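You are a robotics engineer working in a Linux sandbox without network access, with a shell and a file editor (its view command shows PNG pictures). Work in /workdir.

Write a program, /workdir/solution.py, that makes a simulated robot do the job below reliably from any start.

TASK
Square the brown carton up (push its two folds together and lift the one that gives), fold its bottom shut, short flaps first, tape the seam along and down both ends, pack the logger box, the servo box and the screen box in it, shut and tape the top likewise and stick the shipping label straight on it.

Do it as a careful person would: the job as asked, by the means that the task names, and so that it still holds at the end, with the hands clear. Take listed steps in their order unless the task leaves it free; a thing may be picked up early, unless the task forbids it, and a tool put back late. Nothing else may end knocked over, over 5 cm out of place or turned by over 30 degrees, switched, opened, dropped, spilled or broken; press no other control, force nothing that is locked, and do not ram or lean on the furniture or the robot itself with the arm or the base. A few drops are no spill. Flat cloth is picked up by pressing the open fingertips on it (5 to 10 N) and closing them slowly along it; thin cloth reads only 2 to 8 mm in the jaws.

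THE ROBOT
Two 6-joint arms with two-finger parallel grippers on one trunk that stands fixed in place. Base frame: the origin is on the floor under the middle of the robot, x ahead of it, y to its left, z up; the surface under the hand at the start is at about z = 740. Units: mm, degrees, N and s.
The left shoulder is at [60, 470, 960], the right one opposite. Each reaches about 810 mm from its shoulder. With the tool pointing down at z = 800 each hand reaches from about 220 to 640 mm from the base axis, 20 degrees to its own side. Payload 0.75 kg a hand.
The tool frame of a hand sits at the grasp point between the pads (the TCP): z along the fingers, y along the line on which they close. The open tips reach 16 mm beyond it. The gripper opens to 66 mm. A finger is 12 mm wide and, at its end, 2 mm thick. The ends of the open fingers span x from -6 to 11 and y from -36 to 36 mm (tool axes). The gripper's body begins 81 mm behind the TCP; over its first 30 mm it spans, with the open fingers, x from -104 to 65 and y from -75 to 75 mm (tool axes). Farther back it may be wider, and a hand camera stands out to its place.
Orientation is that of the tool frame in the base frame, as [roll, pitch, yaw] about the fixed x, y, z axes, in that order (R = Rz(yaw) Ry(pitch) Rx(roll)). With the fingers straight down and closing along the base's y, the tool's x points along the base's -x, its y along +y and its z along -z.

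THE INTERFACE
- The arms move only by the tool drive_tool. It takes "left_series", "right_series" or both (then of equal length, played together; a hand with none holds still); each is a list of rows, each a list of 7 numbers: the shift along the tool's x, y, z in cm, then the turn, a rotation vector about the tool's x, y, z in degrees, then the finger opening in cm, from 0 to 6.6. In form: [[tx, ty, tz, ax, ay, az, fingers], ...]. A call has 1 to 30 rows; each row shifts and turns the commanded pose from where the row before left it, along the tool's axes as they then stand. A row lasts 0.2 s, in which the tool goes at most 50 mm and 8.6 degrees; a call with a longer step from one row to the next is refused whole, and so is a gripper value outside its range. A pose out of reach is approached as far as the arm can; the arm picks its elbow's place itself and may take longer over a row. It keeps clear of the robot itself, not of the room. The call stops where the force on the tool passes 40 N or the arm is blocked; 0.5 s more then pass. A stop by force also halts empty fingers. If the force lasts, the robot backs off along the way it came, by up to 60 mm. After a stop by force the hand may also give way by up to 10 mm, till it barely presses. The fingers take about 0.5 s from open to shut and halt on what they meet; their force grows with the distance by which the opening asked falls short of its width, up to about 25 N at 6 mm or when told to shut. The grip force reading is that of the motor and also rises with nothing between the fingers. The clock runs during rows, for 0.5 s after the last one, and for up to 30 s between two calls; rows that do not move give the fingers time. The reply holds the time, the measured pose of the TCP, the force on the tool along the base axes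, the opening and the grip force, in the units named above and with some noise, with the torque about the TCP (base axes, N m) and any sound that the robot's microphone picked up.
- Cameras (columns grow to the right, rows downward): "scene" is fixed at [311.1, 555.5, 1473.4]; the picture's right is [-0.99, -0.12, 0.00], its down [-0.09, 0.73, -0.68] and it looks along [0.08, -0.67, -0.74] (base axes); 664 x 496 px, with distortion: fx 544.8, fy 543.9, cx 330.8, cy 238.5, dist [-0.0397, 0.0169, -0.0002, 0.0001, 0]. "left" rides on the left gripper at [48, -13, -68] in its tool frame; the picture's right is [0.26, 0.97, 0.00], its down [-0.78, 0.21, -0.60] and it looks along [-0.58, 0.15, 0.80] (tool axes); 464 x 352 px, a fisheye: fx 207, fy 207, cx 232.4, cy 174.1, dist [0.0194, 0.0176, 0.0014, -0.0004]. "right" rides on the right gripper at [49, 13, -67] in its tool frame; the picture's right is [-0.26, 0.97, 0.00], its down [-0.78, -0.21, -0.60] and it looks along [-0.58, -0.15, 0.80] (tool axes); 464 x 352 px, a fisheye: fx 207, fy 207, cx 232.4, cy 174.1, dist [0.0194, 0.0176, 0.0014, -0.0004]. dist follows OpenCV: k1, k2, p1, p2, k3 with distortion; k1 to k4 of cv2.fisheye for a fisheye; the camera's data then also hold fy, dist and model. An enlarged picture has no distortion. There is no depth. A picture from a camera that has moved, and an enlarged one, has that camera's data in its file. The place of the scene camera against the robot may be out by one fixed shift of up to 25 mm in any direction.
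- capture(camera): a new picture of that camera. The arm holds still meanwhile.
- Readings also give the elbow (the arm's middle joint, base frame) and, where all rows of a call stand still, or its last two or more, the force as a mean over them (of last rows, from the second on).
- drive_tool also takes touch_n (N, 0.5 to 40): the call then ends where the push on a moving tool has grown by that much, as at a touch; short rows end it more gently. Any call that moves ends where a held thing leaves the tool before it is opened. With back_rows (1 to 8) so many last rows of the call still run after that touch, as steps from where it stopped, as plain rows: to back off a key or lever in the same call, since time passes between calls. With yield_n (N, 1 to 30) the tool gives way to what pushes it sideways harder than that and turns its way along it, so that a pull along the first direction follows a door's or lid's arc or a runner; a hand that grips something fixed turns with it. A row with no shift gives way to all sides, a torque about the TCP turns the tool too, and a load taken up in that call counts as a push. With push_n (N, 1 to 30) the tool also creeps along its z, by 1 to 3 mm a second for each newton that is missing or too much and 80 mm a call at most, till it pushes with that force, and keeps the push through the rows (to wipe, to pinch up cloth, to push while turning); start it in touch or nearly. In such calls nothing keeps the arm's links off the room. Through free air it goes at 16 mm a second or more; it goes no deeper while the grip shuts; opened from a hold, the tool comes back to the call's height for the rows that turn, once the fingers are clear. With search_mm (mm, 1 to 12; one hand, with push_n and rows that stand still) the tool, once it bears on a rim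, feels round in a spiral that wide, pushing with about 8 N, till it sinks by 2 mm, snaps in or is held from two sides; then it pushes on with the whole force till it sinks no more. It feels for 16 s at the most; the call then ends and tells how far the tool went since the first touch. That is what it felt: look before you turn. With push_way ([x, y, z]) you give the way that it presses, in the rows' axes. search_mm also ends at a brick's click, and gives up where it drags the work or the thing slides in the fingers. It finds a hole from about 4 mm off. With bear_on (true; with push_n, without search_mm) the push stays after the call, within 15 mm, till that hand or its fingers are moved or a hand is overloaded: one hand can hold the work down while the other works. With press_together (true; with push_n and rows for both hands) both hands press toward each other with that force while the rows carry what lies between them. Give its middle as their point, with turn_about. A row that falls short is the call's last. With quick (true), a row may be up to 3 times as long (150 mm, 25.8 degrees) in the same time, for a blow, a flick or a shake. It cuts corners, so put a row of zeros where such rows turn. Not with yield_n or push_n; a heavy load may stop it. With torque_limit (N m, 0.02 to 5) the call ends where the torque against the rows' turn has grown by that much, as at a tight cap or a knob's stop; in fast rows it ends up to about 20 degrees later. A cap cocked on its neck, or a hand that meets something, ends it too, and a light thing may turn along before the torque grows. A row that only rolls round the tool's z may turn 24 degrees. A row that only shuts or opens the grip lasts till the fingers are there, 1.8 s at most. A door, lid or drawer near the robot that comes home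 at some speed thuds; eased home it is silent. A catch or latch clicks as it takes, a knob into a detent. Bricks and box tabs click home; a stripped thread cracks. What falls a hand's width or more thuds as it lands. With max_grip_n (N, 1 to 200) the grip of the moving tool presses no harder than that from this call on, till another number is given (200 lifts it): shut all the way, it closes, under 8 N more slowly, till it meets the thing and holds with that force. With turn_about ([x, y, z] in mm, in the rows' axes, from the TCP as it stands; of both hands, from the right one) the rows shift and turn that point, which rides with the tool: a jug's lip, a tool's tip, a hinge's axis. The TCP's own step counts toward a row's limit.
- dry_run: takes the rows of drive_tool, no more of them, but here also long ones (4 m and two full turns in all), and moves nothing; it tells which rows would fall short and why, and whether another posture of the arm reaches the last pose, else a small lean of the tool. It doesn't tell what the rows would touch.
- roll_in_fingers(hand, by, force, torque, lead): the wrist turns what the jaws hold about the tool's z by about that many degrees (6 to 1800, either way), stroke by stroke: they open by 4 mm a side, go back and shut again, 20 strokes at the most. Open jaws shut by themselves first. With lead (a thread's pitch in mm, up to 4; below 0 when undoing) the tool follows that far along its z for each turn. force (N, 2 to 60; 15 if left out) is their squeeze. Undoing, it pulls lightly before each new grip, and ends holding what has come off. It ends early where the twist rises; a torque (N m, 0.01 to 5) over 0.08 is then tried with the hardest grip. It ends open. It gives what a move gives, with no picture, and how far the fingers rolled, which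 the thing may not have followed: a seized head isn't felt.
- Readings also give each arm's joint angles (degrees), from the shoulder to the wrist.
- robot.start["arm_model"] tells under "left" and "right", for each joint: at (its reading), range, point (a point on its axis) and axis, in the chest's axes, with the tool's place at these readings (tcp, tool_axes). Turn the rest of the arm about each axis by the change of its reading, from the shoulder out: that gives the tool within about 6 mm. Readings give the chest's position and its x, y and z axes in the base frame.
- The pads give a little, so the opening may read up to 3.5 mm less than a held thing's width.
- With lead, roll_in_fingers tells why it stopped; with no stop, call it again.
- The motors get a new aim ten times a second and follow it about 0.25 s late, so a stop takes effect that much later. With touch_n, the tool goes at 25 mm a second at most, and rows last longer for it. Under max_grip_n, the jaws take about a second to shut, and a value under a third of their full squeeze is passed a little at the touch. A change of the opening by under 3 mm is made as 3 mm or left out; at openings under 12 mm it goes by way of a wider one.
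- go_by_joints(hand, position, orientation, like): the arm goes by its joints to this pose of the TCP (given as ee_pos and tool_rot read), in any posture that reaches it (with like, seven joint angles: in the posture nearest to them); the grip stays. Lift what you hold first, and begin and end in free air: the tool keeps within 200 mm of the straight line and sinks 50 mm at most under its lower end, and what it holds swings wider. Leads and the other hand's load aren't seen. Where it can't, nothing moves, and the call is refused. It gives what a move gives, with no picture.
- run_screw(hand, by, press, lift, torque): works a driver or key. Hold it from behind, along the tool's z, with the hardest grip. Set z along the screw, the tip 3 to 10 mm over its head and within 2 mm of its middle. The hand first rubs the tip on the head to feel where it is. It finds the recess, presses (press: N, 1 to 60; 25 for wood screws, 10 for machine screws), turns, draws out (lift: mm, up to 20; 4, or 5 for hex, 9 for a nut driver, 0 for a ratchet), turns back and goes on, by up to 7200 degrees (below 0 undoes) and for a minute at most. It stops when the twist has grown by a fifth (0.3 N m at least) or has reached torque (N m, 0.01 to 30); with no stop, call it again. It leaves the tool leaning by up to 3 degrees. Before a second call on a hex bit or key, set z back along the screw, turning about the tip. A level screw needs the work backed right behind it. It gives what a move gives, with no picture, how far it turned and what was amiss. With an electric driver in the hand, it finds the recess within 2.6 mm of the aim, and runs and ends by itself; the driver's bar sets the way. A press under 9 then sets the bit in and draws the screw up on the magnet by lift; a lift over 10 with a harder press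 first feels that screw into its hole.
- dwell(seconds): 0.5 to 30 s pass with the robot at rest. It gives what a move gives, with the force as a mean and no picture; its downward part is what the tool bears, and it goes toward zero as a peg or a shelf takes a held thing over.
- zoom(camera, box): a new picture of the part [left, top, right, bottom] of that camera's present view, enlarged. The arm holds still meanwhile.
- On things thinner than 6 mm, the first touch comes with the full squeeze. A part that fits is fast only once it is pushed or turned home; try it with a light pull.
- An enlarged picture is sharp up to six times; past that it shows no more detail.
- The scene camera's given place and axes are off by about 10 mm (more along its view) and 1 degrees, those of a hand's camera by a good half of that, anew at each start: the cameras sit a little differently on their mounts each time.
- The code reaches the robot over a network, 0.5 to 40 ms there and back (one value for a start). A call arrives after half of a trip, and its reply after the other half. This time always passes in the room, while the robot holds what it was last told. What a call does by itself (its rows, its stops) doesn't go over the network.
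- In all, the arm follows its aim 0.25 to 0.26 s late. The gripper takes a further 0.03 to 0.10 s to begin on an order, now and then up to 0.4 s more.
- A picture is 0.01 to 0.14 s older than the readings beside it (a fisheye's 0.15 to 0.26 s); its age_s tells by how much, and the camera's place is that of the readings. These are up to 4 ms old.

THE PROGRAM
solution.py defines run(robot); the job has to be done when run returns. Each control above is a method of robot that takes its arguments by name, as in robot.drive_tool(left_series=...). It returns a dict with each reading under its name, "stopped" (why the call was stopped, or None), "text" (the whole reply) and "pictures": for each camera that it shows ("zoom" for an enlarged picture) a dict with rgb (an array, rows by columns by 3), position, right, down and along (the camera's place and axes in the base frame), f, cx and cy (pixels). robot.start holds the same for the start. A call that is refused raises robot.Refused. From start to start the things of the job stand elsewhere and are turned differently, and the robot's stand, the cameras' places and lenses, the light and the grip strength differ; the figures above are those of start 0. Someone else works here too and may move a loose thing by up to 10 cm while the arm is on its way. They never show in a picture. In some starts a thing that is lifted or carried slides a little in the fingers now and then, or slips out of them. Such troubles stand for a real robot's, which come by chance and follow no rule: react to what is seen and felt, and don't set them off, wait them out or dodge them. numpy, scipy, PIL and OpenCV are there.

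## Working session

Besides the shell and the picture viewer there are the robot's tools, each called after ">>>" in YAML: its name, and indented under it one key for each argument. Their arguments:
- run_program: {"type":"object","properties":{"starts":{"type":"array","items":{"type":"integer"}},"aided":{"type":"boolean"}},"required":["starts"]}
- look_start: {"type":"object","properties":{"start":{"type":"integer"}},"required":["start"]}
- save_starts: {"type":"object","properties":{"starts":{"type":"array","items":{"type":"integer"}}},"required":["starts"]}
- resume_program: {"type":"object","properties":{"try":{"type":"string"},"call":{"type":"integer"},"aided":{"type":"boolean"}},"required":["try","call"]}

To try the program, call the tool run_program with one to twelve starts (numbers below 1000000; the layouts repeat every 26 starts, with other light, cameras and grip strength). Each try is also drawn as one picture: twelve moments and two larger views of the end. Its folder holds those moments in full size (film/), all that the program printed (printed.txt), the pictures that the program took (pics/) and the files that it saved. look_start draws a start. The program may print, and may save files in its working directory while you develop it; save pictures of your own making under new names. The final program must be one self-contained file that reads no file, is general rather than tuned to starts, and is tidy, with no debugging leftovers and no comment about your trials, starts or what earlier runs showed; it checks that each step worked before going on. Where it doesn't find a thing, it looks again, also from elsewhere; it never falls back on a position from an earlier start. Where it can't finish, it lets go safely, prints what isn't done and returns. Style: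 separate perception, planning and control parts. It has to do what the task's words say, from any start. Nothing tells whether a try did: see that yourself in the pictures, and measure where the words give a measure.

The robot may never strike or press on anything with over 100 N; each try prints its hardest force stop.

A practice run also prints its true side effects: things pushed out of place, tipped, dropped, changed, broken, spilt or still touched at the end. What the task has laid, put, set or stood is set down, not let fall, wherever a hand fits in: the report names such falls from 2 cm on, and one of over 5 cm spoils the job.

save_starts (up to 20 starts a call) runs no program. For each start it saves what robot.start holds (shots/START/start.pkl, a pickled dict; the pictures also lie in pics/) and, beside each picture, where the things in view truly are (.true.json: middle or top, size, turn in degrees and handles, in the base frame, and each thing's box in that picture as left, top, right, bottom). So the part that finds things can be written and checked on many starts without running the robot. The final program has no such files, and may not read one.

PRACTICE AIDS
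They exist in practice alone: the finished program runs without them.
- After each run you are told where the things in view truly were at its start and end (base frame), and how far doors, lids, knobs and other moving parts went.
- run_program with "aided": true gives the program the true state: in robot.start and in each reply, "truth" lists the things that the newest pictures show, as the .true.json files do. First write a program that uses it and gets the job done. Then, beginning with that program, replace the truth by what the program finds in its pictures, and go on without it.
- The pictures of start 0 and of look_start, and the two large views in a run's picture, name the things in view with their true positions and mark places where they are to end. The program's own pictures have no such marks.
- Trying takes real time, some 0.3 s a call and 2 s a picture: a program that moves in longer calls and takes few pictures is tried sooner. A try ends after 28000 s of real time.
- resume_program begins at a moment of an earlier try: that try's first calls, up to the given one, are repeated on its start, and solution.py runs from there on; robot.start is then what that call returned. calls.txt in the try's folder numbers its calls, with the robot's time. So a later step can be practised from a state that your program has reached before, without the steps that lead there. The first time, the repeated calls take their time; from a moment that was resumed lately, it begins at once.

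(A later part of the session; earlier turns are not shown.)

```bash
cd /workdir; cat dev/ways.py; cat dev/plan.py
```

```text
from see import *
from itertools import islice, product
from functools import cache

DOWN = axes(-Z, y=Y)
NATURAL = vec(0, 0, 0, 0, 90, 0)
OTHER = {'left': 'right', 'right': 'left'}
SURVEY = {'left': [(19, 30, 86, 48, 50, 141), (17, 38, 80, -123, -70, 12), (41, 7, 131, 92, 13, -102), (75, 21, 101, -36, 40, -80),
                   (82, 35, 69, -32, 68, 104), (46, 47, 61, 53, 77, 50)],
          'right': [(-3, 27, 91, 16, 100, -99), (-2, -40, 156, 60, 52, -28), (52, 13, 119, 126, -49, 88), (69, -16, 144, -56, 40, -30),
                    (77, 32, 84, -30, 89, 89), (29, 28, 72, 40, 92, 105)]}
PATCHES = {'left': [(560, 20, -35), (460, 190, -30), (360, 480, 0)], 'right': [(570, -170, 30), (480, -330, 10), (440, -500, 0)]}
FLAT = Pose((324, 80, TABLE), turn(-90 * Z))
WORK = [(Pose((335, 40, TABLE)), vec(150, 320, 100)), (Pose((330, -275, TABLE)), vec(45, 55, 100))]


def finger(point, R, y=0, back=0):
    """Tool pose with these axes that puts the point of a finger, y from the middle and back from its end, at point."""
    return Pose(point - R @ vec(0, y, 16 - back), R)


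def lookout(side, target, bearing, distance, dip, slew):
    """Tool pose from which the hand's camera sees the target beside the fingers."""
    R = turn(Z * (bearing + slew)) @ turn(Y * (dip - 76)) @ DOWN
    return Pose(target - distance * turn(Z * bearing) @ vec(cosd(dip), 0, -sind(dip)) - R @ vec(48, -13 * SIGN[side], -68), R)


def bearing(side, point):
    d = point - shoulder(side)
    return atand(d[1], d[0])


def path_room(side, poses, blocks, gap, held=np.zeros((0, 3))):
    """Least distance of the hand, of the points that it holds and of the arm from the blocks along a path."""
    least = np.inf
    for pose in filled(poses):
        q = ik(side, pose, None, None)
        if q is None:
            return -np.inf
        points = np.vstack([hand_points(pose, gap), np.c_[pose.at(held), np.zeros(len(held))], balls(side, q)[len(HAND_BALLS) - 1:]])
        least = min(least, clearance(points, blocks))
    return least


def corners(half):
    return np.array(list(product((-1, -.5, 0, .5, 1), (-1, 0, 1), (-1, 1)))) * half


def pad(*ys):
    """Points on the inner faces of fingers at these y."""
    return np.array([(2.5 + x * (1 + back / 14), y, 16 - back) for back in range(0, 48, 3) for x in np.linspace(-6.5, 6.5, 5) for y in ys])


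def box_grasp(size, tilt, depth=16, ahead=0):
    return finger(vec(ahead + depth * sind(tilt) / 2, 0, size[2] / 2 - depth), axes(X * sind(tilt) - Z * cosd(tilt), y=Y))


class Transfer:
    """One hand's way of taking a box by a grasp (in its frame) and setting it down elsewhere.

    It rises and descends in a straight line, and swings by the joints in between with the box's foot at height."""

    def __init__(self, side, size, grasp, start, end, height, descent=35):
        self.side, self.size, self.grasp, self.end = side, size, grasp, end
        take, put = start @ grasp, end @ grasp
        lift = lambda box: box @ grasp + Z * (height + size[2] / 2 - box.p[2])
        out = (take.p - shoulder(side)) * vec(1, 1, 0)
        self.rise = [take - take.R[:, 2] * 45 + Z * 15, take, take + Z * 35]
        self.descent = [put + Z * descent if descent else lift(end), put]
        self.room, joints = posture(side, self.rise)
        self.swing = joints[-1:]
        high = [lift(start) - unit(out) * np.clip(norm(out) - 500, 0, (height - TABLE - 45) / 2), lift(end)]
        for path in [[pose] for pose in high if pose.p[2] > take.p[2] + 50] + [self.descent]:
            if self.room > 0:
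                room, joints = posture(side, path, self.swing[-1])
                self.room, self.swing = min(self.room, room + 10 * (len(path) == 1)), self.swing + joints[:1]

    def clear(self, blocks, receiver=()):
        """Whether nothing is touched on the way; only the last descent may come near the receiver."""
        side, held, everything = self.side, self.grasp.local(corners(self.size / 2)), [*ROOM, *blocks, *receiver]
        legs = list(zip(self.swing, self.swing[1:]))
        return (self.room > 12 and all(len(hops(side, *leg)) == 1 for leg in legs) and path_room(side, self.rise[:2], everything, 66) > 3
                and path_room(side, [fk(side, q) for leg in legs for q in np.linspace(*leg, 6)], everything, 55, held) > 8
                and path_room(side, self.descent, [*ROOM, *blocks], 66) > 3)


PACKING = {'logger box': (5, -31, 0, 13, 20), 'servo box': (24, 31, 0, 12, 5), 'screen box': (10, -31, 41, 18, 15)}


def desk(z):
    return Pose((325, 0, z))


def facing(side, box):
    """The box's pose with its x axis pointing away from the arm."""
    return box if box.R[:, 0] @ (box.p - shoulder(side)) > 0 else box @ Pose(R=turn(180 * Z))


def plan_packing(name, box, top, blocks):
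    """The best way for a box from its place into the carton whose opening is top, or None."""
    size, (x, y, z, tilt, ahead) = BOXES[name][0], PACKING[name]
    end = top @ Pose((x, y, z + size[2] / 2 - 86))
    ways = [Transfer(s, size, box_grasp(size, tilt, 12, ahead), facing(s, box), end, top.p[2] + FLAP + 17, None) for s in SIDES]
    ways = [w for w in ways if w.clear(blocks, [(top - Z * 9, vec(79, 114, 84))])]
    return max(ways, key=lambda w: w.room, default=None)


def box_grasps(size, box, blocks):
    """(awkwardness, hand, the box's pose once the jaws have drawn it straight, grasp) of various ways to take a box, best first."""
    found = {}
    for side, tilt, yaw, lean, inset in product(SIDES, range(-10, 51, 10), (0, -9, 9, -17, 17), (0, -8, 8, -14, 14), (size[0] / 2, size[0] / 2 - 10, 20)):
        grasp = box_grasp(size, tilt, 15, inset - size[0] / 2)
        skew = Pose().turned(Z * yaw, grasp.p) @ Pose().turned(X * lean, grasp.p)
        start = facing(side, box) @ skew
        if norm((box.p - shoulder(side))[:2]) < 750 and (room := posture(side, [start @ grasp])[0]) > 16:
            play, shift = max((depth((skew @ (grasp + Y * k)).at(pad(33, -33)), (Pose(), size / 2)).min(), k) for k in range(-6, 7, 2))
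            start = start @ Pose(Y * shift)
            if play > 3.5 and (free := path_room(side, [start @ grasp], [*ROOM, *blocks], 66)) > 3:
                awkward = abs(tilt) + 2 * abs(yaw) + 2.5 * abs(lean) + (size[0] / 2 - inset) * .7 + 1.5 * max(0, 45 - room) + 5 * max(0, 9 - free)
                found.setdefault((side, tilt), []).append((awkward, side, start, grasp))
    best = lambda grasps: sorted(grasps, key=lambda g: g[0])
    return best(g for alike in found.values() for g in best(alike)[:3])


def plan_staging(name, box, blocks, carton, reserved, bare):
    """A way for a box to a bare spot outside the reserved blocks from which it can be packed, or None."""
    size = BOXES[name][0]

    @cache
    def spots(side):
        found = []
        for x, y in product(range(280, 620, 30), range(-380, 600, 30)):
            reach = norm(vec(x, y) - shoulder(side)[:2])
            spot = stand((x, y, bearing(side, vec(x, y, 0))), TABLE + size[2] / 2)
            points = footprint(name, spot)
            if 250 < reach < 610 and clearance(points, reserved) > 5 and clearance(points, [*blocks, *carton]) > 28 and bare(points):
                found.append((norm(spot.p - box.p) + 5 * max(0, reach - 490) - 2 * min(50, clearance(points, [*blocks, *reserved])), spot))
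        return list(islice((spot for _, spot in sorted(found, key=lambda f: f[0]) if plan_packing(name, spot, desk(833), blocks)), 6))

    ways = (Transfer(side, size, grasp, start, spot, TABLE + height) for _, side, start, grasp in box_grasps(size, box, [*blocks, *carton])[:24]
            for spot in spots(side) for height in (35, 65, 110, 200))
    return next((w for w in ways if w.clear([*blocks, *carton])), None)


def footprint(name, box):
    return np.c_[box.at(corners(BOXES[name][0] / 2)), np.zeros(30)]


def remoteness(box):
    """How far an arm has to stretch to take a box lengthwise."""
    return min(norm((box.at(end * 140, 0, 0) - shoulder(side))[:2]) for side in SIDES for end in (1, -1))


def pushed(size, box, ends, normal, step, friction=.5):
    """Poses of a box while an upright face between two ends is moved against it step by step."""
    half, way, along = size / 2 * vec(1, 1, 9), [], ends[1] - ends[0]
    for _ in range(45):
        ends = ends + step
        touches = [(d, p, normal) for p in box.at(corners(half)[[0, 4, 24, 28]]) if 0 < (p - ends[0]) @ along < along @ along
                   and 0 < (d := (ends[0] - p) @ normal) < 5]
        for p in ends:
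            inside = half - np.abs(box.local(p))
            touches.append((inside.min(), p, -np.sign(box.local(p))[inside.argmin()] * box.R[:, inside.argmin()]))
        overlap, point, into = max(touches, key=lambda t: t[0])
        if overlap > 0:
            lever, gyration = cross(Z, point - box.p), .08 * size[:2] @ size[:2]
            mobility = np.eye(3) + np.outer(lever, lever) / gyration
            force = np.linalg.solve(mobility, step)
            force = into + cross(Z, into) * np.clip(force @ cross(Z, into) / max(force @ into, .001), -friction, friction)
            force *= overlap / max(into @ mobility @ force, .3)
            box = box.nudged(np.r_[force, Z * np.degrees(lever @ force / gyration)])
        way.append(box)
    return way


def plan_push(name, box, blocks, bare):
    """(hand, its path, the box's last pose) for one open finger to sweep a far box round by a corner, or None."""
    size, found = BOXES[name][0], []
    side = min(SIDES, key=lambda s: norm(box.p - shoulder(s)))
    for corner, way, off, tilt, swing in product(corners(size / 2)[[1, 5, 25, 29]], (1, -1), range(-30, 31, 15), (38, 50), (0, 20)):
        ahead, left, _ = (heading := turn(Z * (bearing(side, box.p) + off))).T
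        touch = finger(box.at(corner) - Z * 11 + ahead * 9, heading @ turn(X * 16 * way) @ axes(X * sind(tilt) - Z * cosd(tilt), y=Y), -33 * way)
        starts = (touch - left * way * back for back in range(6, 40, 3))
        start = next((s for s in starts if depth(s.at(pad(33, -33)), (box, size / 2)).min() > 5), None)
        step = 2 * (left * way * cosd(swing) - ahead * sind(swing))
        path = lambda k: [start + Z * 45, start, start + step * k]
        free = lambda k: posture(side, path(k))[0] > 12 and path_room(side, path(k), [*ROOM, *blocks], 66) > 4
        if start and free(15):
            low = sorted((p for p in start.at(pad(-33 * way)) if p[2] < TABLE + size[2]), key=lambda p: p @ ahead)
            poses = pushed(size, box, np.array([low[0], low[-1]]), left * way, step)
            found += [(remoteness(poses[k - 1]) + k / 5, side, path(k), poses[k - 1]) for k in (15, 25, 35, 45)
                      if clearance(p := footprint(name, poses[k - 1]), blocks) > 8 and bare(p, 12) and free(k)]
    found = [f[1:] for f in sorted(found, key=lambda f: f[0]) if f[0] < remoteness(box)][:10]
    return next((f for f in found if box_grasps(size, f[2], blocks)), found[0] if found else None)


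def slide_way(start, end):
    """Poses of the flat carton on its way: it turns late, clear of what stood beside it."""
    return [start, Pose((start.p + end.p) / 2, start.toward(end, .3).R), end]


def fold_tips(side, out=0, z=0, v=0, tilt=47):
    """A shut hand at the left or right fold of the flat carton, out from it and z above the table."""
    s = SIGN[side]
    return finger(vec(75 - s * (186 + out), v, z), axes(s * X * sind(tilt) - Z * cosd(tilt), x=-Y))


def plan_slide(start, blocks):
    """How roomy it is to clamp the flat carton between its folds, and each hand's pose on it."""
    found = []
    for v in (0, -30, 30):
        grips, worst, way = {}, 25, slide_way(start, FLAT)
        tips = {'left': [fold_tips('left', 0, 2, v)],
                'right': [finger(vec(264 + 2 * roll, v, 5), axes(-X * sind(20) - Z * cosd(20), x=roll * X)) for roll in (1, -1)]}
        options = {s: [tip.turned(Z * yaw, tip.at(TIP)) + X * SIGN[s] * -abs(yaw) / 30 for yaw in (0, 15, -15, 30, -30) for tip in tips[s]] for s in SIDES}
        for side in SIDES:
            def merit(grip):
                near = start @ (grip - X * SIGN[side] * 8)
                return min(posture(side, [near + Z * 50] + [p @ grip for p in way])[0], 25, 1.5 * path_room(side, [near, start @ grip], blocks, 0))
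            grips[side] = max(options[side], key=merit)
            worst = min(worst, merit(grips[side]))
        found.append((worst - abs(v) / 10, grips))
    return max(found, key=lambda f: f[0])


HALF_WIDTH, LABEL_X = 76.75, 33
PINCH = [(135, 56, 56, 32, 38, 66), (116, 56, 55, 30, 38, 66), (106, 57, 54, 28, 38, 66), (95, 58, 49, 26, 38, 66),
         (85, 60, 44, 24, 38, 66), (77, 61, 35, 22, 38, 66), (70, 62, 27, 20, 38, 66), (66, 62, 18, 20, 38, 66),
         (63, 62, 8, 20, 38, 66), (60, 63, -3, 20, 38, 66), (58, 67, -4, 20, 40, 60), (57, 71, -4, 20, 41, 50),
         (56, 73, -4, 20, 42, 40), (55, 73, -4, 20, 43, 29), (54, 73, -4, 20, 44, 19), (52, 73, -4, 20, 46, 9)]


TURNING = (345, 30, -92)


def bench(z):
    """Where the opening has to be for the tape gun to reach along the seam and down both ends."""
    return stand((350, -55, -102) if z > 870 else (385, -35, -104), z)


def flap_point(side, angle, r=FLAP, a=0, off=0):
    """Point on the outer face of the near (-1) or far (1) long flap, r from its crease and a along the seam."""
    return vec(side * (HALF_WIDTH - r * sind(angle) + (1.75 + off) * cosd(angle)), a, r * cosd(angle) + (1.75 + off) * sind(angle))


def across(slope):
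    """Axes of the left hand when it points over the near long wall, sloping down."""
    return axes(X * cosd(slope) - Z * sind(slope), x=Y)


def iron(point, back=0, slope=24.7):
    """The open left hand with the outer face of its lower finger lying level on point."""
    return finger(point, across(slope), -35 - .4 * back, back)


RAIL = vec(0, -75, -71)


def weight(x, a, z=0):
    """The open left hand across the shut flaps: the end of its rail bears on the near one at x, its lower finger keeps the far one down."""
    return Pose(vec(x, a, z + BOARD / 2) - across(23) @ RAIL, across(23))


def pinch(side, near, a, b, z, lean, roll, gap):
    """A hand at its end of the opening: the inner finger on the short flap, the outer one beyond the near flap, whose angle is near."""
    out, up = SIGN[side] * Y, Z * cosd(roll) + X * sind(roll)
    R = axes(-up * cosd(lean) - out * sind(lean), x=-out)
    return finger(vec(np.clip(z, 0, 60) * sind(near) - b, SIGN[side] * a, z) - (gap / 2 + 2) * cross(Y, up), R)


def plan_carry(start, end, lift):
    """Poses of the right hand that carry the open carton by its far flap, and that grasp."""
    def way(grasp):
        return [start @ grasp + Z * 70, start @ grasp] + [start.toward(end, k / 4) @ grasp + Z * lift for k in range(5)] + [end @ grasp]
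    grasps = [finger(vec(HALF_WIDTH, 0, 42), axes(Y * sind(lean) - Z * cosd(lean), y=s * X)) for s in (1, -1) for lean in (0, 15, 30)]
    grasp = max(grasps, key=lambda g: min(25, posture('right', way(g))[0]) - g.R[2, 2])
    return way(grasp), grasp


def gun_grasp(tilt, skew=0):
    """The right hand on the tape gun's handle, with its camera toward the roll."""
    return Pose((-42, -17, -4), turn((X + Z) * skew) @ axes(X * sind(tilt) - Z * cosd(tilt), y=-Y))


def plan_gun(gun, blocks):
    """(tilt, skew) of the best grasp; once lifted, the gun swings in the fingers till its handle lies between their roots."""
    def merit(way):
        path = [gun @ gun_grasp(*way) + Z * z for z in (200, 0)]
        return min(14, posture('right', path, bends=[90])[0], 1.5 * path_room('right', path, blocks, 44)) + way[0] / 8 - abs(way[1]) / 3
    return max(product((43, 34, 24, 14), (0, 4, -4, 8, -8)), key=merit)


def rolling(a, z, pitch):
    """Pose of the gun over the opening, with its roller a along the seam and at height z."""
    x, y = Y * cosd(pitch) - Z * sind(pitch), Y * sind(pitch) + Z * cosd(pitch)
    R = np.c_[x, y, cross(x, y)]
    return Pose(vec(0, a, z) - R @ ROLLER, R)


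def label_grasp(skew, pitch=0, back=0, z=0):
    """The right hand, turned by skew, at the place where the label is pinched."""
    return Pose(R=turn(Z * skew)) @ finger(vec(-back, 0, z), axes(X * cosd(pitch) - Z * sind(pitch), x=Y))


def plan_label(end, blocks):
    """The turn of the hand with which it comes to the label's end clear of the blocks."""
    def merit(skew):
        path = [end @ label_grasp(skew, 13, *step) for step in ((30, 60), (30, 0), (0, 0), (40, 110))]
        return min(20, posture('right', path)[0], path_room('right', path, blocks, 24)) - abs(skew) / 6
    return max((0, 10, 20, 30, -10, -20), key=merit)


def laying(a, z, pitch):
    """Pose over the opening of the place where the label is pinched; the label lies along the seam, on the far flap."""
    return Pose((LABEL_X, a, z + BOARD / 2), turn(90 * Z) @ turn(Y * pitch))


def dabbing(x, a, z=0):
    """The shut left hand over the opening, with its fingertips on a point of the label."""
    return finger(vec(LABEL_X + x, a, z + 2.5), axes(X * cosd(40) - Z * sind(40), x=-Y), 2)
from core import *

HAND_BALLS = np.array([(0, 30, 0, 18), (0, -30, 0, 18), (0, 0, 0, 18), (0, 32, -45, 32), (0, -32, -45, 32), (0, 55, -90, 28), (0, -55, -90, 28),
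                       (0, 0, -90, 35), (-88, 0, -122, 40), (-45, 0, -125, 30), (45, 0, -88, 32), (0, 0, -150, 42), (0, 0, -200, 45)], float)


FINGER = np.array([(x, y, z) for xs, ys, z in (((-4, 9), (0, 2), 16), ((-10, 14), (1, 8), 1), ((-15, 18), (1, 14), -14), ((-21, 23), (2, 20), -29),
                                               ((-28, 28), (4, 28), -52)) for x in xs for y in ys], float)
BODY = np.array([(x, y, z) for xs, ys, zs in (((-8, 8), range(-75, 76, 25), (-71,)), ((-22, 22), range(-75, 76, 25), (-83, -106)),
                                              ((42, 65), (-24, 0, 24), (-76, -100)), ((-104, -80, -55), (-25, 0, 25), (-92,)),
                                              ((-116, -72), (-25, 0, 25), (-125, -146)), ((-35, 30), (-28, 28), (-150, -200)))
                 for x in xs for y in ys for z in zs], float)


def hand_points(pose, gap):
    """Points on the outline of a hand, as balls without a radius."""
    one = FINGER + Y * gap / 2
    points = pose.at(np.vstack([one, one * vec(1, -1, 1), BODY]))
    return np.c_[points, np.zeros(len(points))]


def balls(side, q, held=()):
    """Balls (x, y, z, radius) that cover the hand, what it holds and the arm."""
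    tool, points, _ = chain(side, q)
    S, elbow, wrist = points[1:4]
    hand = np.vstack([HAND_BALLS, *held])
    arm = [(*(wrist + (elbow - wrist) * t), 42) for t in (.2, .4, .6, .8, 1)] + [(*(elbow + (S - elbow) * t), 48) for t in (.2, .4)]
    return np.vstack([np.c_[tool.at(hand[:, :3]), hand[:, 3]], arm])


def depth(points, block):
    """Distance of points from a block (pose, half size); below zero inside it."""
    d = np.abs(block[0].local(points)) - block[1]
    return np.linalg.norm(np.maximum(d, 0), axis=1) + np.minimum(d.max(1), 0)


def clearance(mine, blocks, other=None):
    gaps = [(depth(mine[:, :3], b) - mine[:, 3]).min() for b in blocks]
    if other is not None:
        gaps.append((np.linalg.norm(mine[:, None, :3] - other[:, :3], axis=2) - mine[:, 3:] - other[:, 3]).min())
    return min(gaps)


def route(side, start, end, blocks, other, held=(), margin=30):
    """Joint angles to pass through from start to end, clear of the blocks and of the other arm's balls."""
    room = lambda q: clearance(balls(side, q, held), blocks, other)
    weights = vec(3, 2.5, 2, 1, 1, .6)
    far = lambda a, b: norm((a - b) * weights)
    usable = lambda q: room(q) > margin and ik(side, fk(side, q), q) is not None and norm(ik(side, fk(side, q), q) - q) < 1
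    tight = [(q, room(q) - 2) for q in (start, end)]

    def free(a, b):
        shares = np.linspace(0, 1, int(far(a, b) / 12) + 3)[1:-1]
        for t in sorted(shares, key=lambda t: abs(t - .5) % .25):
            q = a + (b - a) * t
            if room(q) < min(margin, *(least + far(q, at) / 3 for at, least in tight)):
                return False
        return True

    if free(start, end):
        return [end]
    rng, found = np.random.default_rng(0), []
    for n in range(1500):
        shares = np.sort(rng.uniform(-.1, 1.1, 1 + (n > 300)))
        vias = [np.clip(start + (end - start) * t + rng.normal(size=6) * min(45, 15 + n / 10), LIMITS[0] + 8, LIMITS[1] - 8) for t in shares]
        path = [start, *vias, end]
        length = sum(far(a, b) for a, b in zip(path, path[1:]))
        if all(length < f[0] for f in found) and all(map(usable, vias)) and all(free(a, b) for a, b in zip(path, path[1:])):
            found.append((length, path[1:]))
        if found and n > 120:
            return found[-1][1]
    raise Failed(f'there is no free way for the {side} arm')


def hops(side, start, end):
    """A straight way of the joints, split till the tool keeps near a straight line in each part."""
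    a, b = fk(side, start).p, fk(side, end).p
    between = [(fk(side, start + (end - start) * t).p, a + (b - a) * t) for t in (.25, .5, .75)]
    if all(norm(p - line) < 110 and p[2] > min(a[2], b[2]) - 25 for p, line in between) and np.abs(end - start).max() < 150:
        return [end]
    middle = (start + end) / 2
    return hops(side, start, middle) + hops(side, middle, end)


ROOM = [(Pose((500, 0, TABLE - 100)), vec(1000, 1500, 100)), (Pose((-140, 0, 733)), vec(300, 700, 100)),
        (Pose((1040, 0, 900)), vec(300, 1500, 250))]
```

```bash
cd /workdir; cat dev/core.py; cat dev/har.py; cat build.py; cat tmp/q8.py; cat tmp/v.py
```

```text
"""geometry, kinematics, low-level control"""
import numpy as np
from scipy.spatial.transform import Rotation

SIDES = ('left', 'right')
X, Y, Z = np.eye(3)
TABLE = 740.0
TIP = 16 * Z


def vec(*a):
    return np.array(a, float)


def unit(v):
    return np.asarray(v, float) / np.linalg.norm(v)


def norm(v):
    return float(np.linalg.norm(v))


def sind(a):
    return np.sin(np.radians(a))


def cosd(a):
    return np.cos(np.radians(a))


def atand(y, x):
    return np.degrees(np.arctan2(y, x))


def wrap(a, period=360):
    return (a + period / 2) % period - period / 2


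def cross(a, b):
    return np.array([a[1] * b[2] - a[2] * b[1], a[2] * b[0] - a[0] * b[2], a[0] * b[1] - a[1] * b[0]])


def turn(v):
    """Rotation matrix of a rotation vector in degrees."""
    a = norm(v)
    if a < 1e-9:
        return np.eye(3)
    x, y, z = v / a
    k = np.array([[0, -z, y], [z, 0, -x], [-y, x, 0]])
    return np.eye(3) + sind(a) * k + (1 - cosd(a)) * k @ k


def rotvec(R):
    return Rotation.from_matrix(R).as_rotvec(degrees=True)


def axes(z, x=None, y=None):
    """Right-handed axes with this z, and x or y as near to the given one as can be."""
    z = unit(z)
    y = unit(cross(z, x)) if y is None else unit(y - z * (y @ z))
    return np.c_[cross(y, z), y, z]


class Pose:
    def __init__(self, p=(0, 0, 0), R=np.eye(3)):
        self.p, self.R = np.array(p, float), R

    def __matmul__(self, other):
        return Pose(self.at(other.p), self.R @ other.R)

    def __add__(self, shift):
        return Pose(self.p + shift, self.R)

    def __sub__(self, shift):
        return Pose(self.p - shift, self.R)

    def inv(self):
        return Pose(-self.p @ self.R, self.R.T)

    def at(self, *point):
        return np.array(point if len(point) == 3 else point[0], float) @ self.R.T + self.p

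    def local(self, point):
        return (point - self.p) @ self.R

    def nudged(self, d):
        return Pose(self.p + d[:3], turn(d[3:]) @ self.R)

    def minus(self, other):
        return np.r_[self.p - other.p, rotvec(self.R @ other.R.T)]

    def turned(self, v, about):
        R = turn(v)
        return Pose(about + R @ (self.p - about), R @ self.R)

    def toward(self, other, share):
        return self.nudged(other.minus(self) * share)


UPPER, FORE, HAND = np.hypot(300, 60), 300.0, 199.7
LIMITS = np.array([[-175, -104, 2, -175, -105, -175], [175, 70, 178, 175, 126, 175]], float)
TOOL_AXES = np.array([[0, 0, 1], [0, 1, 0], [-1, 0, 0.]])
SIGN = {'left': 1, 'right': -1}


def shoulder(side):
    return vec(60, 470 * SIGN[side], 960)


def chain(side, q):
    """Tool pose, and a point and the direction of each joint's axis."""
    s, S = SIGN[side], shoulder(side)
    upper = turn(-s * q[0] * Z) @ turn(q[1] * Y)
    elbow = S + upper @ vec(60, 0, 300)
    fore = upper @ turn((q[2] - 90) * Y)
    wrist = elbow + fore[:, 0] * FORE
    hand = fore @ turn(-s * q[3] * X) @ turn(q[4] * Y)
    tool = Pose(wrist + hand[:, 0] * HAND, hand @ turn(-s * q[5] * X) @ TOOL_AXES)
    return (tool, np.array([S, S, elbow, wrist, wrist, wrist]),
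            np.array([-s * Z, upper[:, 1], upper[:, 1], -s * fore[:, 0], hand[:, 1], -s * hand[:, 0]]))


def fk(side, q):
    return chain(side, q)[0]


def ik(side, pose, near=None, margin=0, by_bend=False):
    """Joint angles for a pose (the wrist's posture nearest to near), or None."""
    s = SIGN[side]
    w = pose.p - pose.R[:, 2] * HAND - shoulder(side)
    d = norm(w)
    if not 60 < d < UPPER + FORE - 1:
        return None
    azimuth, rise = atand(w[1], w[0]), atand(w[2], np.hypot(w[0], w[1]))
    upper = rise + np.degrees(np.arccos((UPPER ** 2 + d * d - FORE ** 2) / (2 * UPPER * d)))
    fore = rise - np.degrees(np.arccos((FORE ** 2 + d * d - UPPER ** 2) / (2 * FORE * d)))
    q2 = atand(300, 60) - upper
    T = (turn(azimuth * Z) @ turn(-fore * Y)).T @ pose.R
    z, found = T[:, 2], []
    for flip in (1, -1):
        bend = flip * np.degrees(np.arccos(np.clip(z[0], -1, 1)))
        roll = atand(flip * z[1], -flip * z[2])
        rest = (turn(roll * X) @ turn(bend * Y)).T @ T
        found.append(vec(-s * azimuth, q2, 90 - fore - q2, -s * roll, bend, -s * atand(rest[2, 1], rest[1, 1])))
    q = found[0] if near is None else min(found, key=lambda q: np.abs(wrap(q - near))[[4] if by_bend else [3, 4, 5]].sum())
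    if margin is None or (np.all(q > LIMITS[0] + margin) and np.all(q < LIMITS[1] - margin)):
        return q
    return None


def weight_torques(side, q, load=(0, Z)):
    tool, points, dirs = chain(side, q)
    S, elbow, wrist = points[1:4]
    parts = [(.8, (S + elbow) / 2, 1), (.8, elbow + (wrist - elbow) * .61, 2), (.85, tool.at(0, 0, -107), 5),
             (load[0], tool.at(load[1]), 5)]
    tau = np.zeros(6)
    for mass, centre, last in parts:
        arm = (centre - points) / 1000
        tau[:last + 1] += (9.81 * mass * (dirs[:, 1] * arm[:, 0] - dirs[:, 0] * arm[:, 1]))[:last + 1]
    return tau


def filled(poses):
    """The path through these poses in short steps."""
    path = poses[:1]
    for a, b in zip(poses, poses[1:]):
        d = b.minus(a)
        n = int(max(norm(d[:3]) / 50, norm(d[3:]) / 12)) + 1
        path += [a.nudged(d * k / n) for k in range(1, n + 1)]
    return path


def posture(side, poses, now=None, bends=(90, -90)):
    """(room to the joints' ends and to a straight wrist, joint angles along it) for the wrist posture that suits a path best."""
    found, poses = [], filled(poses)
    for near in [vec(0, 0, 0, 0, bend, 0) for bend in bends] if now is None else [now]:
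        room, path = 60, []
        for pose in poses:
            q = ik(side, pose, path[-1] if path else near, None, by_bend=not path and now is None)
            if q is None:
                room = -360
                break
            step = np.abs(q - path[-1]).max() if path else 0
            trunk = min(norm(pose.at(20, y, -127) - vec(58, 488 * SIGN[side], 914)) for y in (43, -43)) - 194
            path.append(q)
            bend = max(0, q[4] * np.sign(path[0][4]))
            room = min(room, *(q - LIMITS[0]), *((LIMITS[1] - q) * (1, 3, 1, 1, 1, 1)), 2 * (q[2] - 20), 70 - step, trunk, 4 + bend * 1.2)
        found.append((room - .02 * np.abs([q[3:] for q in path] or 0).mean(), path))
    return max(found, key=lambda f: f[0])


SAG, GIVE = vec(0, .137, .125, .68, .32, 5.5), vec(.73, .17, .15, .62, .31, 5.5)
DRAG, DRAG_LOAD = vec(.13, .2, .5, .2, .3, .2), vec(0, .09, 0, 0, 0, 0)


class Failed(Exception):
    pass


class Arm:
    """What is known of one arm. Poses are true ones: the readings corrected by the errors of its joints and of its base."""

    def __init__(self, side, reading):
        self.side = side
        self.errors = np.zeros(11)
        self.load = (0, Z)
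        self.grip = 66.0
        self.read(reading)
        self.settle()

    def read(self, r):
        s = self.side
        self.reading = Pose(r[s + '_ee_pos'], Rotation.from_euler('xyz', r[s + '_tool_rot'], degrees=True).as_matrix())
        joints = np.delete(np.array(r[s + '_joint angles'], float), 2)
        q = ik(s, self.reading, joints, None)
        self.q = joints if q is None or np.abs(q - joints).max() > 3 else q
        self.force = np.array(r[s + '_contact_force'], float)
        self.moment = np.array(r[s + '_moment'], float)
        self.gap, self.squeeze = r[s + '_finger_gap'], r[s + '_grasp_force']

    @property
    def offset(self):
        return self.errors[:6]

    @property
    def base(self):
        return Pose().turned(vec(*self.errors[9:], 0), shoulder(self.side)) + self.errors[6:9]

    @property
    def pose(self):
        return self.base @ fk(self.side, self.q + self.offset)

    @property
    def error(self):
        return self.pose.minus(self.goal)

    def settle(self):
        """After a stop the robot's command is where the arm stands."""
        self.goal, self.aim, self.lead, self.sent, self.strain = self.pose, self.q, np.zeros(6), self.reading, np.zeros(9)
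        self.ease()

    def ease(self):
        """Have the next move drop the correction and the push."""
        self.fix, self.push = np.zeros(6), (np.zeros(3), TIP)

    def command(self, goal, strain, near, lead):
        """Joint target, friction lead and the pose to command so that the tool truly comes to goal; strain is a correction and a force."""
        q = ik(self.side, self.base.inv() @ goal.nudged(strain[:6]), near, None)
        if q is None or np.abs(q - near).max() > (100 if abs(q[4]) > 15 else 200) or np.any((q - self.offset - LIMITS[0]) * (LIMITS[1] - q + self.offset) < 0):
            raise Failed(f'the {self.side} hand cannot reach {goal.p.round()}')
        q = q - self.offset
        tau = weight_torques(self.side, q, self.load)
        drag = DRAG + DRAG_LOAD * np.abs(tau)
        lead = np.zeros(6) if lead is None else np.clip(lead + 8 * (q - near), -drag, drag)
        tool, points, dirs = chain(self.side, q)
        press = np.cross(dirs, tool.at(self.push[1]) - points) @ strain[6:] / 1000
        return q, lead, fk(self.side, q - SAG * tau + GIVE * press + lead)


class Control:
    def __init__(self, robot):
        self.robot = robot
        self.arms = {s: Arm(s, robot.start) for s in SIDES}
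        self.reply = robot.start

    def __getitem__(self, side):
        return self.arms[side]

    def call(self, name, **args):
        try:
            reply = getattr(self.robot, name)(**args)
        except self.robot.Refused as refusal:
            raise Failed(f'the robot refuses a move: {refusal}')
        if 'left_ee_pos' in reply:
            self.reply = reply
            for arm in self.arms.values():
                arm.read(reply)
        return reply

    def jump(self, side, goal, near=None):
        """Go by the joints through free air; along the same curve by rows, if the robot will not."""
        arm = self[side]
        arm.ease()
        arm.strain = np.zeros(9)
        q = ik(side, goal, near)
        if q is None:
            raise Failed(f'the {side} hand cannot reach {goal.p.round()}')
        way = np.linspace(arm.q + arm.offset, q, int(np.abs(q - arm.q).max() / 6) + 2)[1:]
        q, _, sent = arm.command(goal, arm.strain, q, None)
        try:
            reply = self.call('go_by_joints', hand=side, position=sent.p.tolist(), like=np.insert(q, 2, 0).tolist(),
                              orientation=Rotation.from_matrix(sent.R).as_euler('xyz', degrees=True).tolist())
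        except Failed:
            return self.move({side: [fk(side, q) for q in way]})
        arm.goal, arm.aim, arm.sent, arm.lead = goal, q, sent, np.zeros(6)
        for s in SIDES:
            if reply['stopped'] and (s == side or f'({s} hand)' in reply['stopped']):
                self[s].settle()
        return not reply['stopped']

    def move(self, paths, speed=150, spin=30, grip={}, push={}, wait=0, relax=True, **options):
        """Move the hands together through their lists of poses; False if the robot stopped on the way.

        push gives a hand's force (one, or one for each pose) and the point of the tool at which it acts."""
        paths = {s: p if isinstance(p, list) else [p] for s, p in paths.items()}
        count = max(map(len, paths.values()))
        goals = {s: [(self[s].goal, self[s].strain)] for s in paths}
        for i in range(count):
            ends = {s: (p[min(i, len(p) - 1)] or goals[s][-1][0], np.r_[self[s].fix, np.broadcast_to(push.get(s, self[s].push)[0], (count, 3))[i]])
                    for s, p in paths.items()}
            steps = [ends[s][0].minus(goals[s][-1][0]) + (ends[s][1] - goals[s][-1][1])[:6] for s in paths]
            n = int(np.ceil(max(max(norm(d[:3]) / speed, norm(d[3:]) / spin, .01) for d in steps) * 5 - 1e-6))
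            for s in paths:
                (pose, before), (end, after) = goals[s][-1], ends[s]
                goals[s] += [(pose.toward(end, k / n), before + (after - before) * k / n) for k in range(1, n + 1)]
        plan = {}
        for s in paths:
            arm = self[s]
            arm.grip, arm.strain = grip.get(s, arm.grip), goals[s][-1][1]
            arm.push = (arm.strain[6:], push.get(s, arm.push)[1])
            plan[s] = [(arm.goal, arm.aim, arm.lead, arm.sent)]
            for goal, strain in goals[s][1:] + goals[s][-1:] * (wait + relax):
                plan[s].append((goal, *arm.command(goal, strain, *plan[s][-1][1:3])))
            if relax:
                plan[s].append((goal, *arm.command(goal, strain, plan[s][-1][1], None)))
        return self.play(plan, options)

    def play(self, plan, options, tries=3):
        """Send each hand's list of (goal, joints, lead, command), which begins with its present state."""
        lists = list(plan.values())
        for i in reversed(range(1, len(lists[0]))):
            steps = [rows[i][3].minus(rows[i - 1][3]) for rows in lists]
            n = int(max(max(norm(d[:3]) / 45, norm(d[3:]) / 8) for d in steps)) + 1
            for rows in lists:
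                rows[i:i] = [(*rows[i][:3], rows[i - 1][3].toward(rows[i][3], k / n)) for k in range(1, n)]
        for first in range(0, len(lists[0]) - 1, 30):
            part = {s: rows[first:first + 31] for s, rows in plan.items()}
            series = {s + '_series': [[*(a[3].local(b[3].p) / 10).tolist(), *rotvec(a[3].R.T @ b[3].R).tolist(), self[s].grip / 10]
                                      for a, b in zip(rows, rows[1:])] for s, rows in part.items()}
            reply = self.call('drive_tool', **series, **options)
            short = [s for s in part if f'{s} hand out of reach' in reply['text']]
            stopped = reply['stopped'] or (short and 'out of reach')
            reached = len(part[s := next(iter(part))]) - 1
            if stopped:
                reached = min(range(reached + 1), key=lambda k: sum(norm(rows[k][3].minus(self[s].reading)) for s, rows in part.items()))
            for s, rows in part.items():
                arm = self[s]
                arm.goal, arm.aim, arm.lead, arm.sent = rows[reached]
                if reply['stopped'] and (f'({s} hand)' in stopped or len(part) == 1):
                    arm.settle()
                elif s in short:
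                    arm.goal, arm.aim, arm.sent = arm.pose, arm.q, arm.sent.nudged(arm.error)
            if stopped and 'left the tool' in stopped and tries:
                rest = {s: [(self[s].goal, self[s].aim, self[s].lead, self[s].sent)] + rows[first + reached:] for s, rows in plan.items()}
                return self.play(rest, options, tries - 1)
            if stopped:
                return False
        return True

    def trim(self, *sides, tol=1.2, free=(), tries=3):
        """Correct what is left between the hands and their goals, but for the free directions."""
        for _ in range(tries):
            off = []
            for s in sides:
                e = self[s].error
                for d in free:
                    e[:3] -= d * (e[:3] @ d)
                if norm(e[:3]) > tol or norm(e[3:]) > max(1, tol / 2):
                    self[s].fix = np.clip(self[s].fix - .8 * np.clip(e, -10, 10), -25, 25)
                    off.append(s)
            if not off or not self.move({s: None for s in off}):
                break

    def follow(self, paths, gain=.7, most=30, **options):
        """Go through the poses one by one against a load, making up for what the arms give way."""
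        for poses in zip(*paths.values()):
            if not self.move(dict(zip(paths, poses)), relax=False, **options):
                return False
            for s in paths:
                self[s].fix[:3] = np.clip(self[s].fix[:3] - gain * self[s].error[:3], -most, most)
        return True
"""development harness: logs, truth, resume"""
import pickle, glob, os, time, traceback, sys
from job2 import *
np.set_printoptions(precision=1, suppress=True, linewidth=220)
def f0(a): return '['+' '.join(f'{x:.0f}' for x in a)+']'
def f1(a): return '['+' '.join(f'{x:.1f}' for x in a)+']'
TN={'label':'shipping label','tape gun':'red tape gun'}
WALLS=('front','right','back','left')
class Dev(Job):
    def __init__(s,robot):
        s.n=0; s.truth={}; s.fresh=set(); s.at=0; s.f=open('log.txt','a',buffering=1); s.t0=time.time()
        if robot.start.get('clock',1)>1:
            s.robot,s.reply=robot,robot.start; best=1e9
            st=os.getcwd().split('_start')[-1].split('_')[0]
            for f in sorted(glob.glob(f'/workdir/runs/*_start{st}/key_*.pkl'),key=os.path.getmtime)[-150:]:
                k=pickle.load(open(f,'rb')); d=abs(k[0]-s.reply['clock'])*.02+np.abs(k[1]-s.key()).sum()*.1
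                if d<=best: best,g=d,f
            s.__dict__.update(pickle.load(open(g.replace('key_','state_'),'rb')))
            for a in s.arms.values(): a.read(robot.start)
            s.log('resumed',g,round(best,2))
        else: super().__init__(robot)
        s.upd(robot.start)
    def key(s): return np.r_[s.reply['left_ee_pos'],s.reply['right_ee_pos']]
    def save(s,tag):
        s.log('SAVED',tag,'call',s.n)
        pickle.dump((s.reply['clock'],s.key()),open(f'key_{tag}.pkl','wb'))
        pickle.dump({k:v for k,v in s.__dict__.items() if k not in('robot','reply','f','t0')},open(f'state_{tag}.pkl','wb'))
    def log(s,*a): print(f"[{s.n} {s.reply['clock']:.0f}s]",*[f1(x) if isinstance(x,np.ndarray) and x.ndim==1 else f'{x:.2f}' if isinstance(x,float) else x for x in a],file=s.f)
    def upd(s,r):
        if r.get('truth'): s.fresh={t['name'] for t in r['truth']}
        for t in r.get('truth',[]) or []: s.truth[t['name']]=t
    def call(s,name,**k):
        try: r=super().call(name,**k)
        except Failed as e: s.log('REFUSED',name,str(e)[24:150]); raise
        s.n+=1; s.upd(r)
        if r.get('stopped'): s.log('STOP',r['stopped'][:110])
        for l in r['text'].split('\n'):
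            if any(w in l for w in('sound','heard','microph','short','out of reach')): s.log('>>',l[:160])
        return r
    def look(s,side):
        v=super().look(side); v.n=s.n
        with open('views.pkl','ab') as f: pickle.dump(dict(n=s.n,side=side,raw=cv2.imencode('.png',v.raw)[1],q=v.q,gap=v.gap,other=v.other,truth={n:s.truth[n] for n in s.fresh},
              things={n:(t.shape,t.state.copy(),t.spread.copy(),t.level,t.turns) for n,t in s.scene.things.items()}),f)
        return v
    def keep(s,tag,x): pickle.dump(s.eyes,open('eyes.pkl','wb')); s.log(*[f'{h} {f1(s[h].errors)} {f1(s.eyes[h].shift)}' for h in SIDES])
    def show(s,tag='',*hs): s.log(tag,*[f'| {h[0].upper()} {f0(s[h].pose.p)} e{f0(s[h].error)} F{f0(s[h].force)} g{s[h].gap:.0f}' for h in hs or SIDES])
    def now(s,n): return s.truth.get('brown carton '+n,{}).get('now',np.nan)
    def true_carton(s):
        T={n:s.truth[n] for n in s.fresh}
        nm=[('brown carton' if (w,p)==('front','wall') else f'brown carton {w} {p}') for w in WALLS for p in('wall','bottom flap','top flap')]
        th=[T[n]['now'] if 'back' not in n else 180-T[n]['now'] for n in nm[3::3] if n in T]
        if not th or sum(n in T for n in nm)<4: return None,'?'
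        fl=[T.get(n,{}).get('now',0) for n in nm[1::3]+nm[2::3]]
        S=carton_slabs(th[0],fl); A=np.array([x[0].p for x,n in zip(S,nm) if n in T]); B=np.array([T[n]['centre'] for n in nm if n in T])
        R=Rotation.align_vectors(B-B.mean(0),A-A.mean(0))[0].as_matrix(); P=Pose(B.mean(0)-R@A.mean(0),R)
        g=lambda L:' '.join(f"{T[n]['now']:.0f}" if n in T else '-' for n in L)
        fw=P.at(-75*cosd(th[0]),0,-75*sind(th[0]))
        return P,f"c{f1(P.p)} fw{f0(fw)} u{atand(R[1,0],R[0,0]):.1f}/{R[2,0]:.2f} vz{R[2,1]:.2f} th{th[0]:.1f} bot {g(nm[1::3])} top {g(nm[2::3])}"
    def flaps(s):
        if s.truth:
            if not any('carton' in n for n in s.fresh): s.call('capture',camera='scene')
            s.log('   true',s.true_carton()[1])
    def compare(s,name):
        t=s.scene[name]; k=s.truth.get(TN.get(name,name)); tr=''
        if name=='carton': tr=s.true_carton()[1] if s.truth else ''
        elif k:
            yaw=k['yaw']+(90 if name=='label' or (name in BOXES and k['size'][1]>k['size'][0]) else 0)
            tr=f"err {f1(np.r_[t.state[:2]-k['centre'][:2],wrap(t.state[2]-yaw,360 if name=='tape gun' else 180)])} z{k['centre'][2]:.0f} t{k.get('tilt')}"+('' if TN.get(name,name) in s.fresh else ' (old)')
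        s.log('  see',name,t.state,f'share {t.share:.2f}',tr)
    def in_hand(s,name,side):
        k=s.truth.get(TN.get(name,name))
        if k: s.log('  in hand',name,s[side].pose.local(vec(*k['centre'])),'tilt',k.get('tilt'),'gap',s[side].gap,'' if TN.get(name,name) in s.fresh else '(old)')
    def peek(s):
        if not s.truth: return
        v=s.look('right'); v.free=v.field; t=Thing(partial(held_gun_shape,v.tool,s.gun),np.zeros(6),(6,2,6,3,10,8)); fit([v],[t],(40,30,20,12,8,5,3,2),slop=SLOP/100)
        s.call('capture',camera='scene')
        J=Pose().nudged(t.state)@s.gun; G=s.opening().inv()@s['right'].pose@J; h=J.R[:,0]
        s.log(f"   gun d{f0(t.state)} pv{atand(h[2],h[0]):.0f} roller{f0(G.at(ROLLER))} ph{atand(-G.R[2,0],G.R[1,0]):.0f} axis{f0(np.degrees(G.R[1:,2]))}",s.true_carton()[1])
    def zoom(s):
        if not s.truth: return
        p=s.call('capture',camera='scene')['pictures']['scene']
        q=np.c_[p['right'],p['down'],p['along']].T@(s.opening().p-p['position']); u,v=q[:2]/q[2]*p['f']+(p['cx'],p['cy'])
        try: s.call('zoom',camera='scene',box=[max(0,int(u-110)),max(0,int(v-85)),min(660,int(u+110)),min(490,int(v+80))])
        except Failed: pass
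    def label_truth(s,top):
        if s.truth:
            s.call('capture',camera='scene'); t=s.truth['shipping label']; P=s.true_carton()[0]
            s.log('label',P.local(vec(*t['centre'])),'yaw',wrap(t['yaw']-atand(P.R[1,0],P.R[0,0]),90),t['tilt'],t['foot_top_z'])
    def go(s,last=99):
        steps=s.steps(); ok='ok'
        try:
            while s.at<min(last,len(steps)):
                s.log('=====',steps[s.at][0]); e=s.attempt(steps[s.at][1])
                if e: raise e
                s.at+=1; s.save(s.at)
        except Failed as e: ok=f'FAILED {steps[s.at][0]}: {e}'; s.log(ok)
        except Exception: ok='CRASH '+traceback.format_exc()[-300:]; s.log(traceback.format_exc())
        print(ok,'retries',open('log.txt').read().count('RETRY'),f"| {s.n} calls {s.reply['clock']:.0f}s sim {time.time()-s.t0:.0f}s real")
"""joins the dev modules into solution.py (or the file named)"""
import re,sys
head='''"""Squares up a flat carton, shuts and tapes its bottom, packs three boxes, shuts and tapes its top and labels it.

Units are millimetres, degrees and newtons. The parts, in order: geometry, control, perception, planning, the job."""
from contextlib import suppress
from functools import cache, partial
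from itertools import chain as chained, islice, product

import cv2
import numpy as np
from scipy.ndimage import map_coordinates, uniform_filter1d
from scipy.spatial.transform import Rotation
'''
def body(n):
    L=[l for l in open(f'/workdir/dev/{n}.py').read().split('\n') if not l.rstrip().endswith('#dbg') and not re.match(r'(from|import) |""".*"""$',l)]
    return '\n'.join(L).strip('\n')
bar=lambda t:'\n\n\n# '+f'{t} '.ljust(110,'-')+'\n\n'
core=body('core'); i=core.index('SAG, GIVE =')
out=head.rstrip('\n')+bar('Geometry and kinematics')+core[:i].rstrip()+'\n\n\n'+body('plan')+bar('Control')+core[i:]+bar('Perception')+body('see')+bar('Planning')+body('ways')+bar('The job')+body('job2')+'\n'
open(sys.argv[1] if sys.argv[1:] else '/workdir/solution.py','w').write(out); print(out.count('\n'),'lines')
"""all stored surveys again"""
import sys; sys.path.insert(0,'/workdir/dev')
from sdbg2 import *
seen=set()
for f in sorted(glob.glob('/workdir/runs/*/eyes.pkl'),reverse=True):
    run=f.split('/')[-2]; st=run.split('start')[1]
    if st in seen or 'finding the' not in open(f[:-8]+'log.txt').read(200): continue
    seen.add(st); n=int([l for l in open(f[:-8]+'log.txt') if '] left [' in l][0][1:].split()[0])
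    try: eyes,V=load(run,n,True)
    except Exception as e: print(run,'x',e); continue
    T={}
    for v in V: T.update(v.truth)
    S=Scene(); t0=time.time(); miss=S.survey(V); out=[]
    for n in ('label','tape gun',*BOXES):
        k=T.get(TN.get(n,n)); t=S[n]; out.append(f"{n[:3]} {t.share:.2f}"+(f" {norm(t.state[:2]-k['centre'][:2]):.0f}" if k else ''))
    print(run[4:],miss,f"car {S['carton'].share:.2f}",*out,f'{time.time()-t0:.0f}s',flush=True)
import sys; sys.path.insert(0,'/workdir/dev')
from sdbg2 import *
eyes,V=load(sys.argv[1]); ns=[int(a) for a in sys.argv[2:]]
sel=[min(V,key=lambda v:abs(v.n-n)) for n in ns]; print([v.n for v in sel])
sheet([draw(v,list(v.things.values())) for v in sel],min(3,len(sel)),w=600)
```

```bash
cd /workdir; cat tmp/fake2.py; grep -h -E "\] (stage|push) " runs/11[0-9]_start*/log.txt | wc -l; cat dev/sdbg2.py
```

```text
"""ideal robot: geometry check of the whole job on the layouts"""
import sys,pickle; sys.path.insert(0,'/workdir/tmp')
from plan1 import *
class R:
    class Refused(Exception): pass
class Fake(Job):
    def __init__(s,i):
        r=R(); r.start=pickle.load(open(f'/workdir/shots/{i}/start.pkl','rb')); super().__init__(r); s.scene=scene(i); s.rec={}; s.skip=set()
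        H=pickle.load(open('/workdir/tmp/heaps.pkl','rb')); s.scene.heaps,s.scene.clutter=H.get(i,H[0 if i==14 else 1]); s.scene.track=lambda *a,**k:True
        s.reply={'text':'snap'}; s.tag=''; s.n=0
        for h in SIDES: s[h].q=ik(h,Pose((300, SIGN[h] * 400, 1000), DOWN), NATURAL); s[h].settle(); s[h].force=np.zeros(3)
    def nop(s,*a): pass
    show=flaps=compare=in_hand=peek=zoom=label_truth=keep=save=nop
    def log(s,*a):
        if a[0] in('stage','push') or a[0]=='left' and a[1]: s.rec[(len(s.rec),' '.join(map(str,a[:3])).replace(' box','')+(f0(a[3][:2]) if a[0]=='stage' else ''))]=a[-1] if a[0]=='stage' else 0
    def see_gun(s): s.held['right']=[(*s.gun.at(point), radius) for point, radius in (((38, 9, 0), 60), (ROLLER, 28), ((-135, -17, 0), 25))]
    def look(s,h): return None
    def see_label(s,f): s.note('labelview',len(s.look_from('left', f.at(40, 0, -10), -70, 260, 52)),1); return np.zeros(5)
    def call(s,*a,**k): pass
    def still_there(s,*a,**k): return True
    def in_carton(s,*a): return True
    def review(s): return True
    def locate(s,*a): pass
    def tape_holds(s):
        top = s.opening(); way, far = atand(top.R[1, 1], top.R[0, 1]), top.at(0, 113, -20)
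        views = s.look_from('right', far, way + 134, 250, 32, -25); s.note('farview',len(views),1); views=views or s.look_from('right', far, way + 120, 280, 50, -25)
        views += s.look_from('left', top.at(0, -60, -10), way - 15, 320, 45) + s.look_from('left', top.p, way - 60, 300, 55); s.note('tapeviews',len(views),3); return True
    def note(s,what,v,lim):
        k=(s.tag,what)
        if v<lim: s.rec[k]=min(v,s.rec.get(k,99))
        if v<lim and os.environ.get('V','?') in s.tag+'/'+what: print(s.tag,what,round(v),f0(s.g.p),f1(s.g.R[:,2]),f1(s.g.R[:,0]),f0(s.qq))
    def check(s,h,goal,q,by):
        s.g,s.qq=goal,q; a=s[h]; pts=np.vstack([hand_points(goal,a.grip),balls(h,q)[len(HAND_BALLS)-1:]])
        if a.load[0]>.3:
            G=goal@s.gun; pts=np.vstack([pts,np.c_[G.at(np.array([(38+30*cosd(t),7.5+30*sind(t),0) for t in range(0,360,45)]+[ROLLER-X*10])),np.full(9,27)]])
        for n,t in s.scene.things.items():
            if n in s.scene.known and n!='carton' and n not in s.skip: s.note(h[0]+':'+n[:3],clearance(pts,[b[:2] for b in t.shape(t.state)]),12)
        s.note(h[0]+':heap',clearance(pts,s.scene.heaps),10)
        s.note(h[0]+':base',clearance(pts,ROOM[1:]),10)
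        s.note(h[0]+':wall',clearance(pts,[(Pose((0,s.scene['tape gun'].state[1]-190-300,1000)),vec(1500,300,1000))]),15)
        s.note(h[0]+':joint',min(*(q-LIMITS[0]),*((LIMITS[1]-q)*(1,3,1,1,1,1)),2*(q[2]-20)),12)
        if not by: s.note(h[0]+':sing',abs(q[4]),7)
        s.note(h[0]+':body',norm(goal.at(20,43,-127)-vec(58,488*SIGN[h],914))-194,10)
    def jump(s,h,goal,near=None):
        a=s[h]; a.q=ik(h,goal,near); a.settle(); s.check(h,goal,a.q,1); return True
    def play(s,plan,options):
        for h,rows in plan.items():
            a=s[h]
            for r in rows[1::2]: s.check(h,r[0],r[1],0)
            a.goal,a.aim,a.lead,a.sent=rows[-1]; a.q=ik(h,a.goal,a.aim,None); a.gap=(22 if 'gun' in s.tag or s.gun else 50) if a.grip==0 else a.grip
        return True
    def locate_carton(s,*a): s.note('views',len(s.carton_views(65)),2)
for n,skip in dict(carry_box=0,push_box=0,take_gun='tape gun',tape='tape gun',return_gun='tape gun',take_label='label',lay_label='label',press_label='label',slide='',drag='',push_folds='',clamp_carry='',fold_flaps='',carry='',shut_long_flaps='').items():
    def mk(n,skip):
        def f(s,*a,**k):
            old=s.tag; s.skip={skip if skip!=0 else a[0]}; s.tag=f'{s.at}{n}'; r=getattr(Job,n)(s,*a,**k); s.tag=old; return r
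        return f
    setattr(Fake,n,mk(n,skip))
for i in map(int,sys.argv[1:]) if sys.argv[1:] else range(26):
    d=Fake(i); msg=''
    for d.at,(n,f) in enumerate(d.steps()):
        if d.at==0: continue
        d.tag=str(d.at)
        try: f()
        except Failed as e: msg=f'FAILED {n}: {e}'; 'V' in os.environ and traceback.print_exc(); break
    print(i,*[f'{t}/{w}={v:.0f}' for (t,w),v in d.rec.items()],msg,flush=True)
80
from har import *
from sdbg import draw, sheet, classes
def load(run,upto=None,fresh=False):
    d=glob.glob(f'/workdir/runs/{run}')[0]; eyes=pickle.load(open(d+'/eyes.pkl','rb')) if os.path.exists(d+'/eyes.pkl') else pickle.load(open(sorted(glob.glob(d+'/state_*.pkl'))[0],'rb'))['eyes']; out=[]
    if fresh:
        for e in eyes.values(): e.shift=np.zeros(6); e.arm.errors=np.zeros(11); e.gain=np.ones(3)
    with open(d+'/views.pkl','rb') as f:
        while True:
            try: r=pickle.load(f)
            except EOFError: break
            if upto and r['n']>upto: break
            e=eyes[r['side']]; e.arm.q,e.arm.gap=r['q'],r['gap']; v=View(e,cv2.imdecode(r['raw'],1),r['other']); v.n,v.truth,v.things=r['n'],r['truth'],{n:Thing(*t) for n,t in r['things'].items()}; out.append(v)
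    return eyes,out
```

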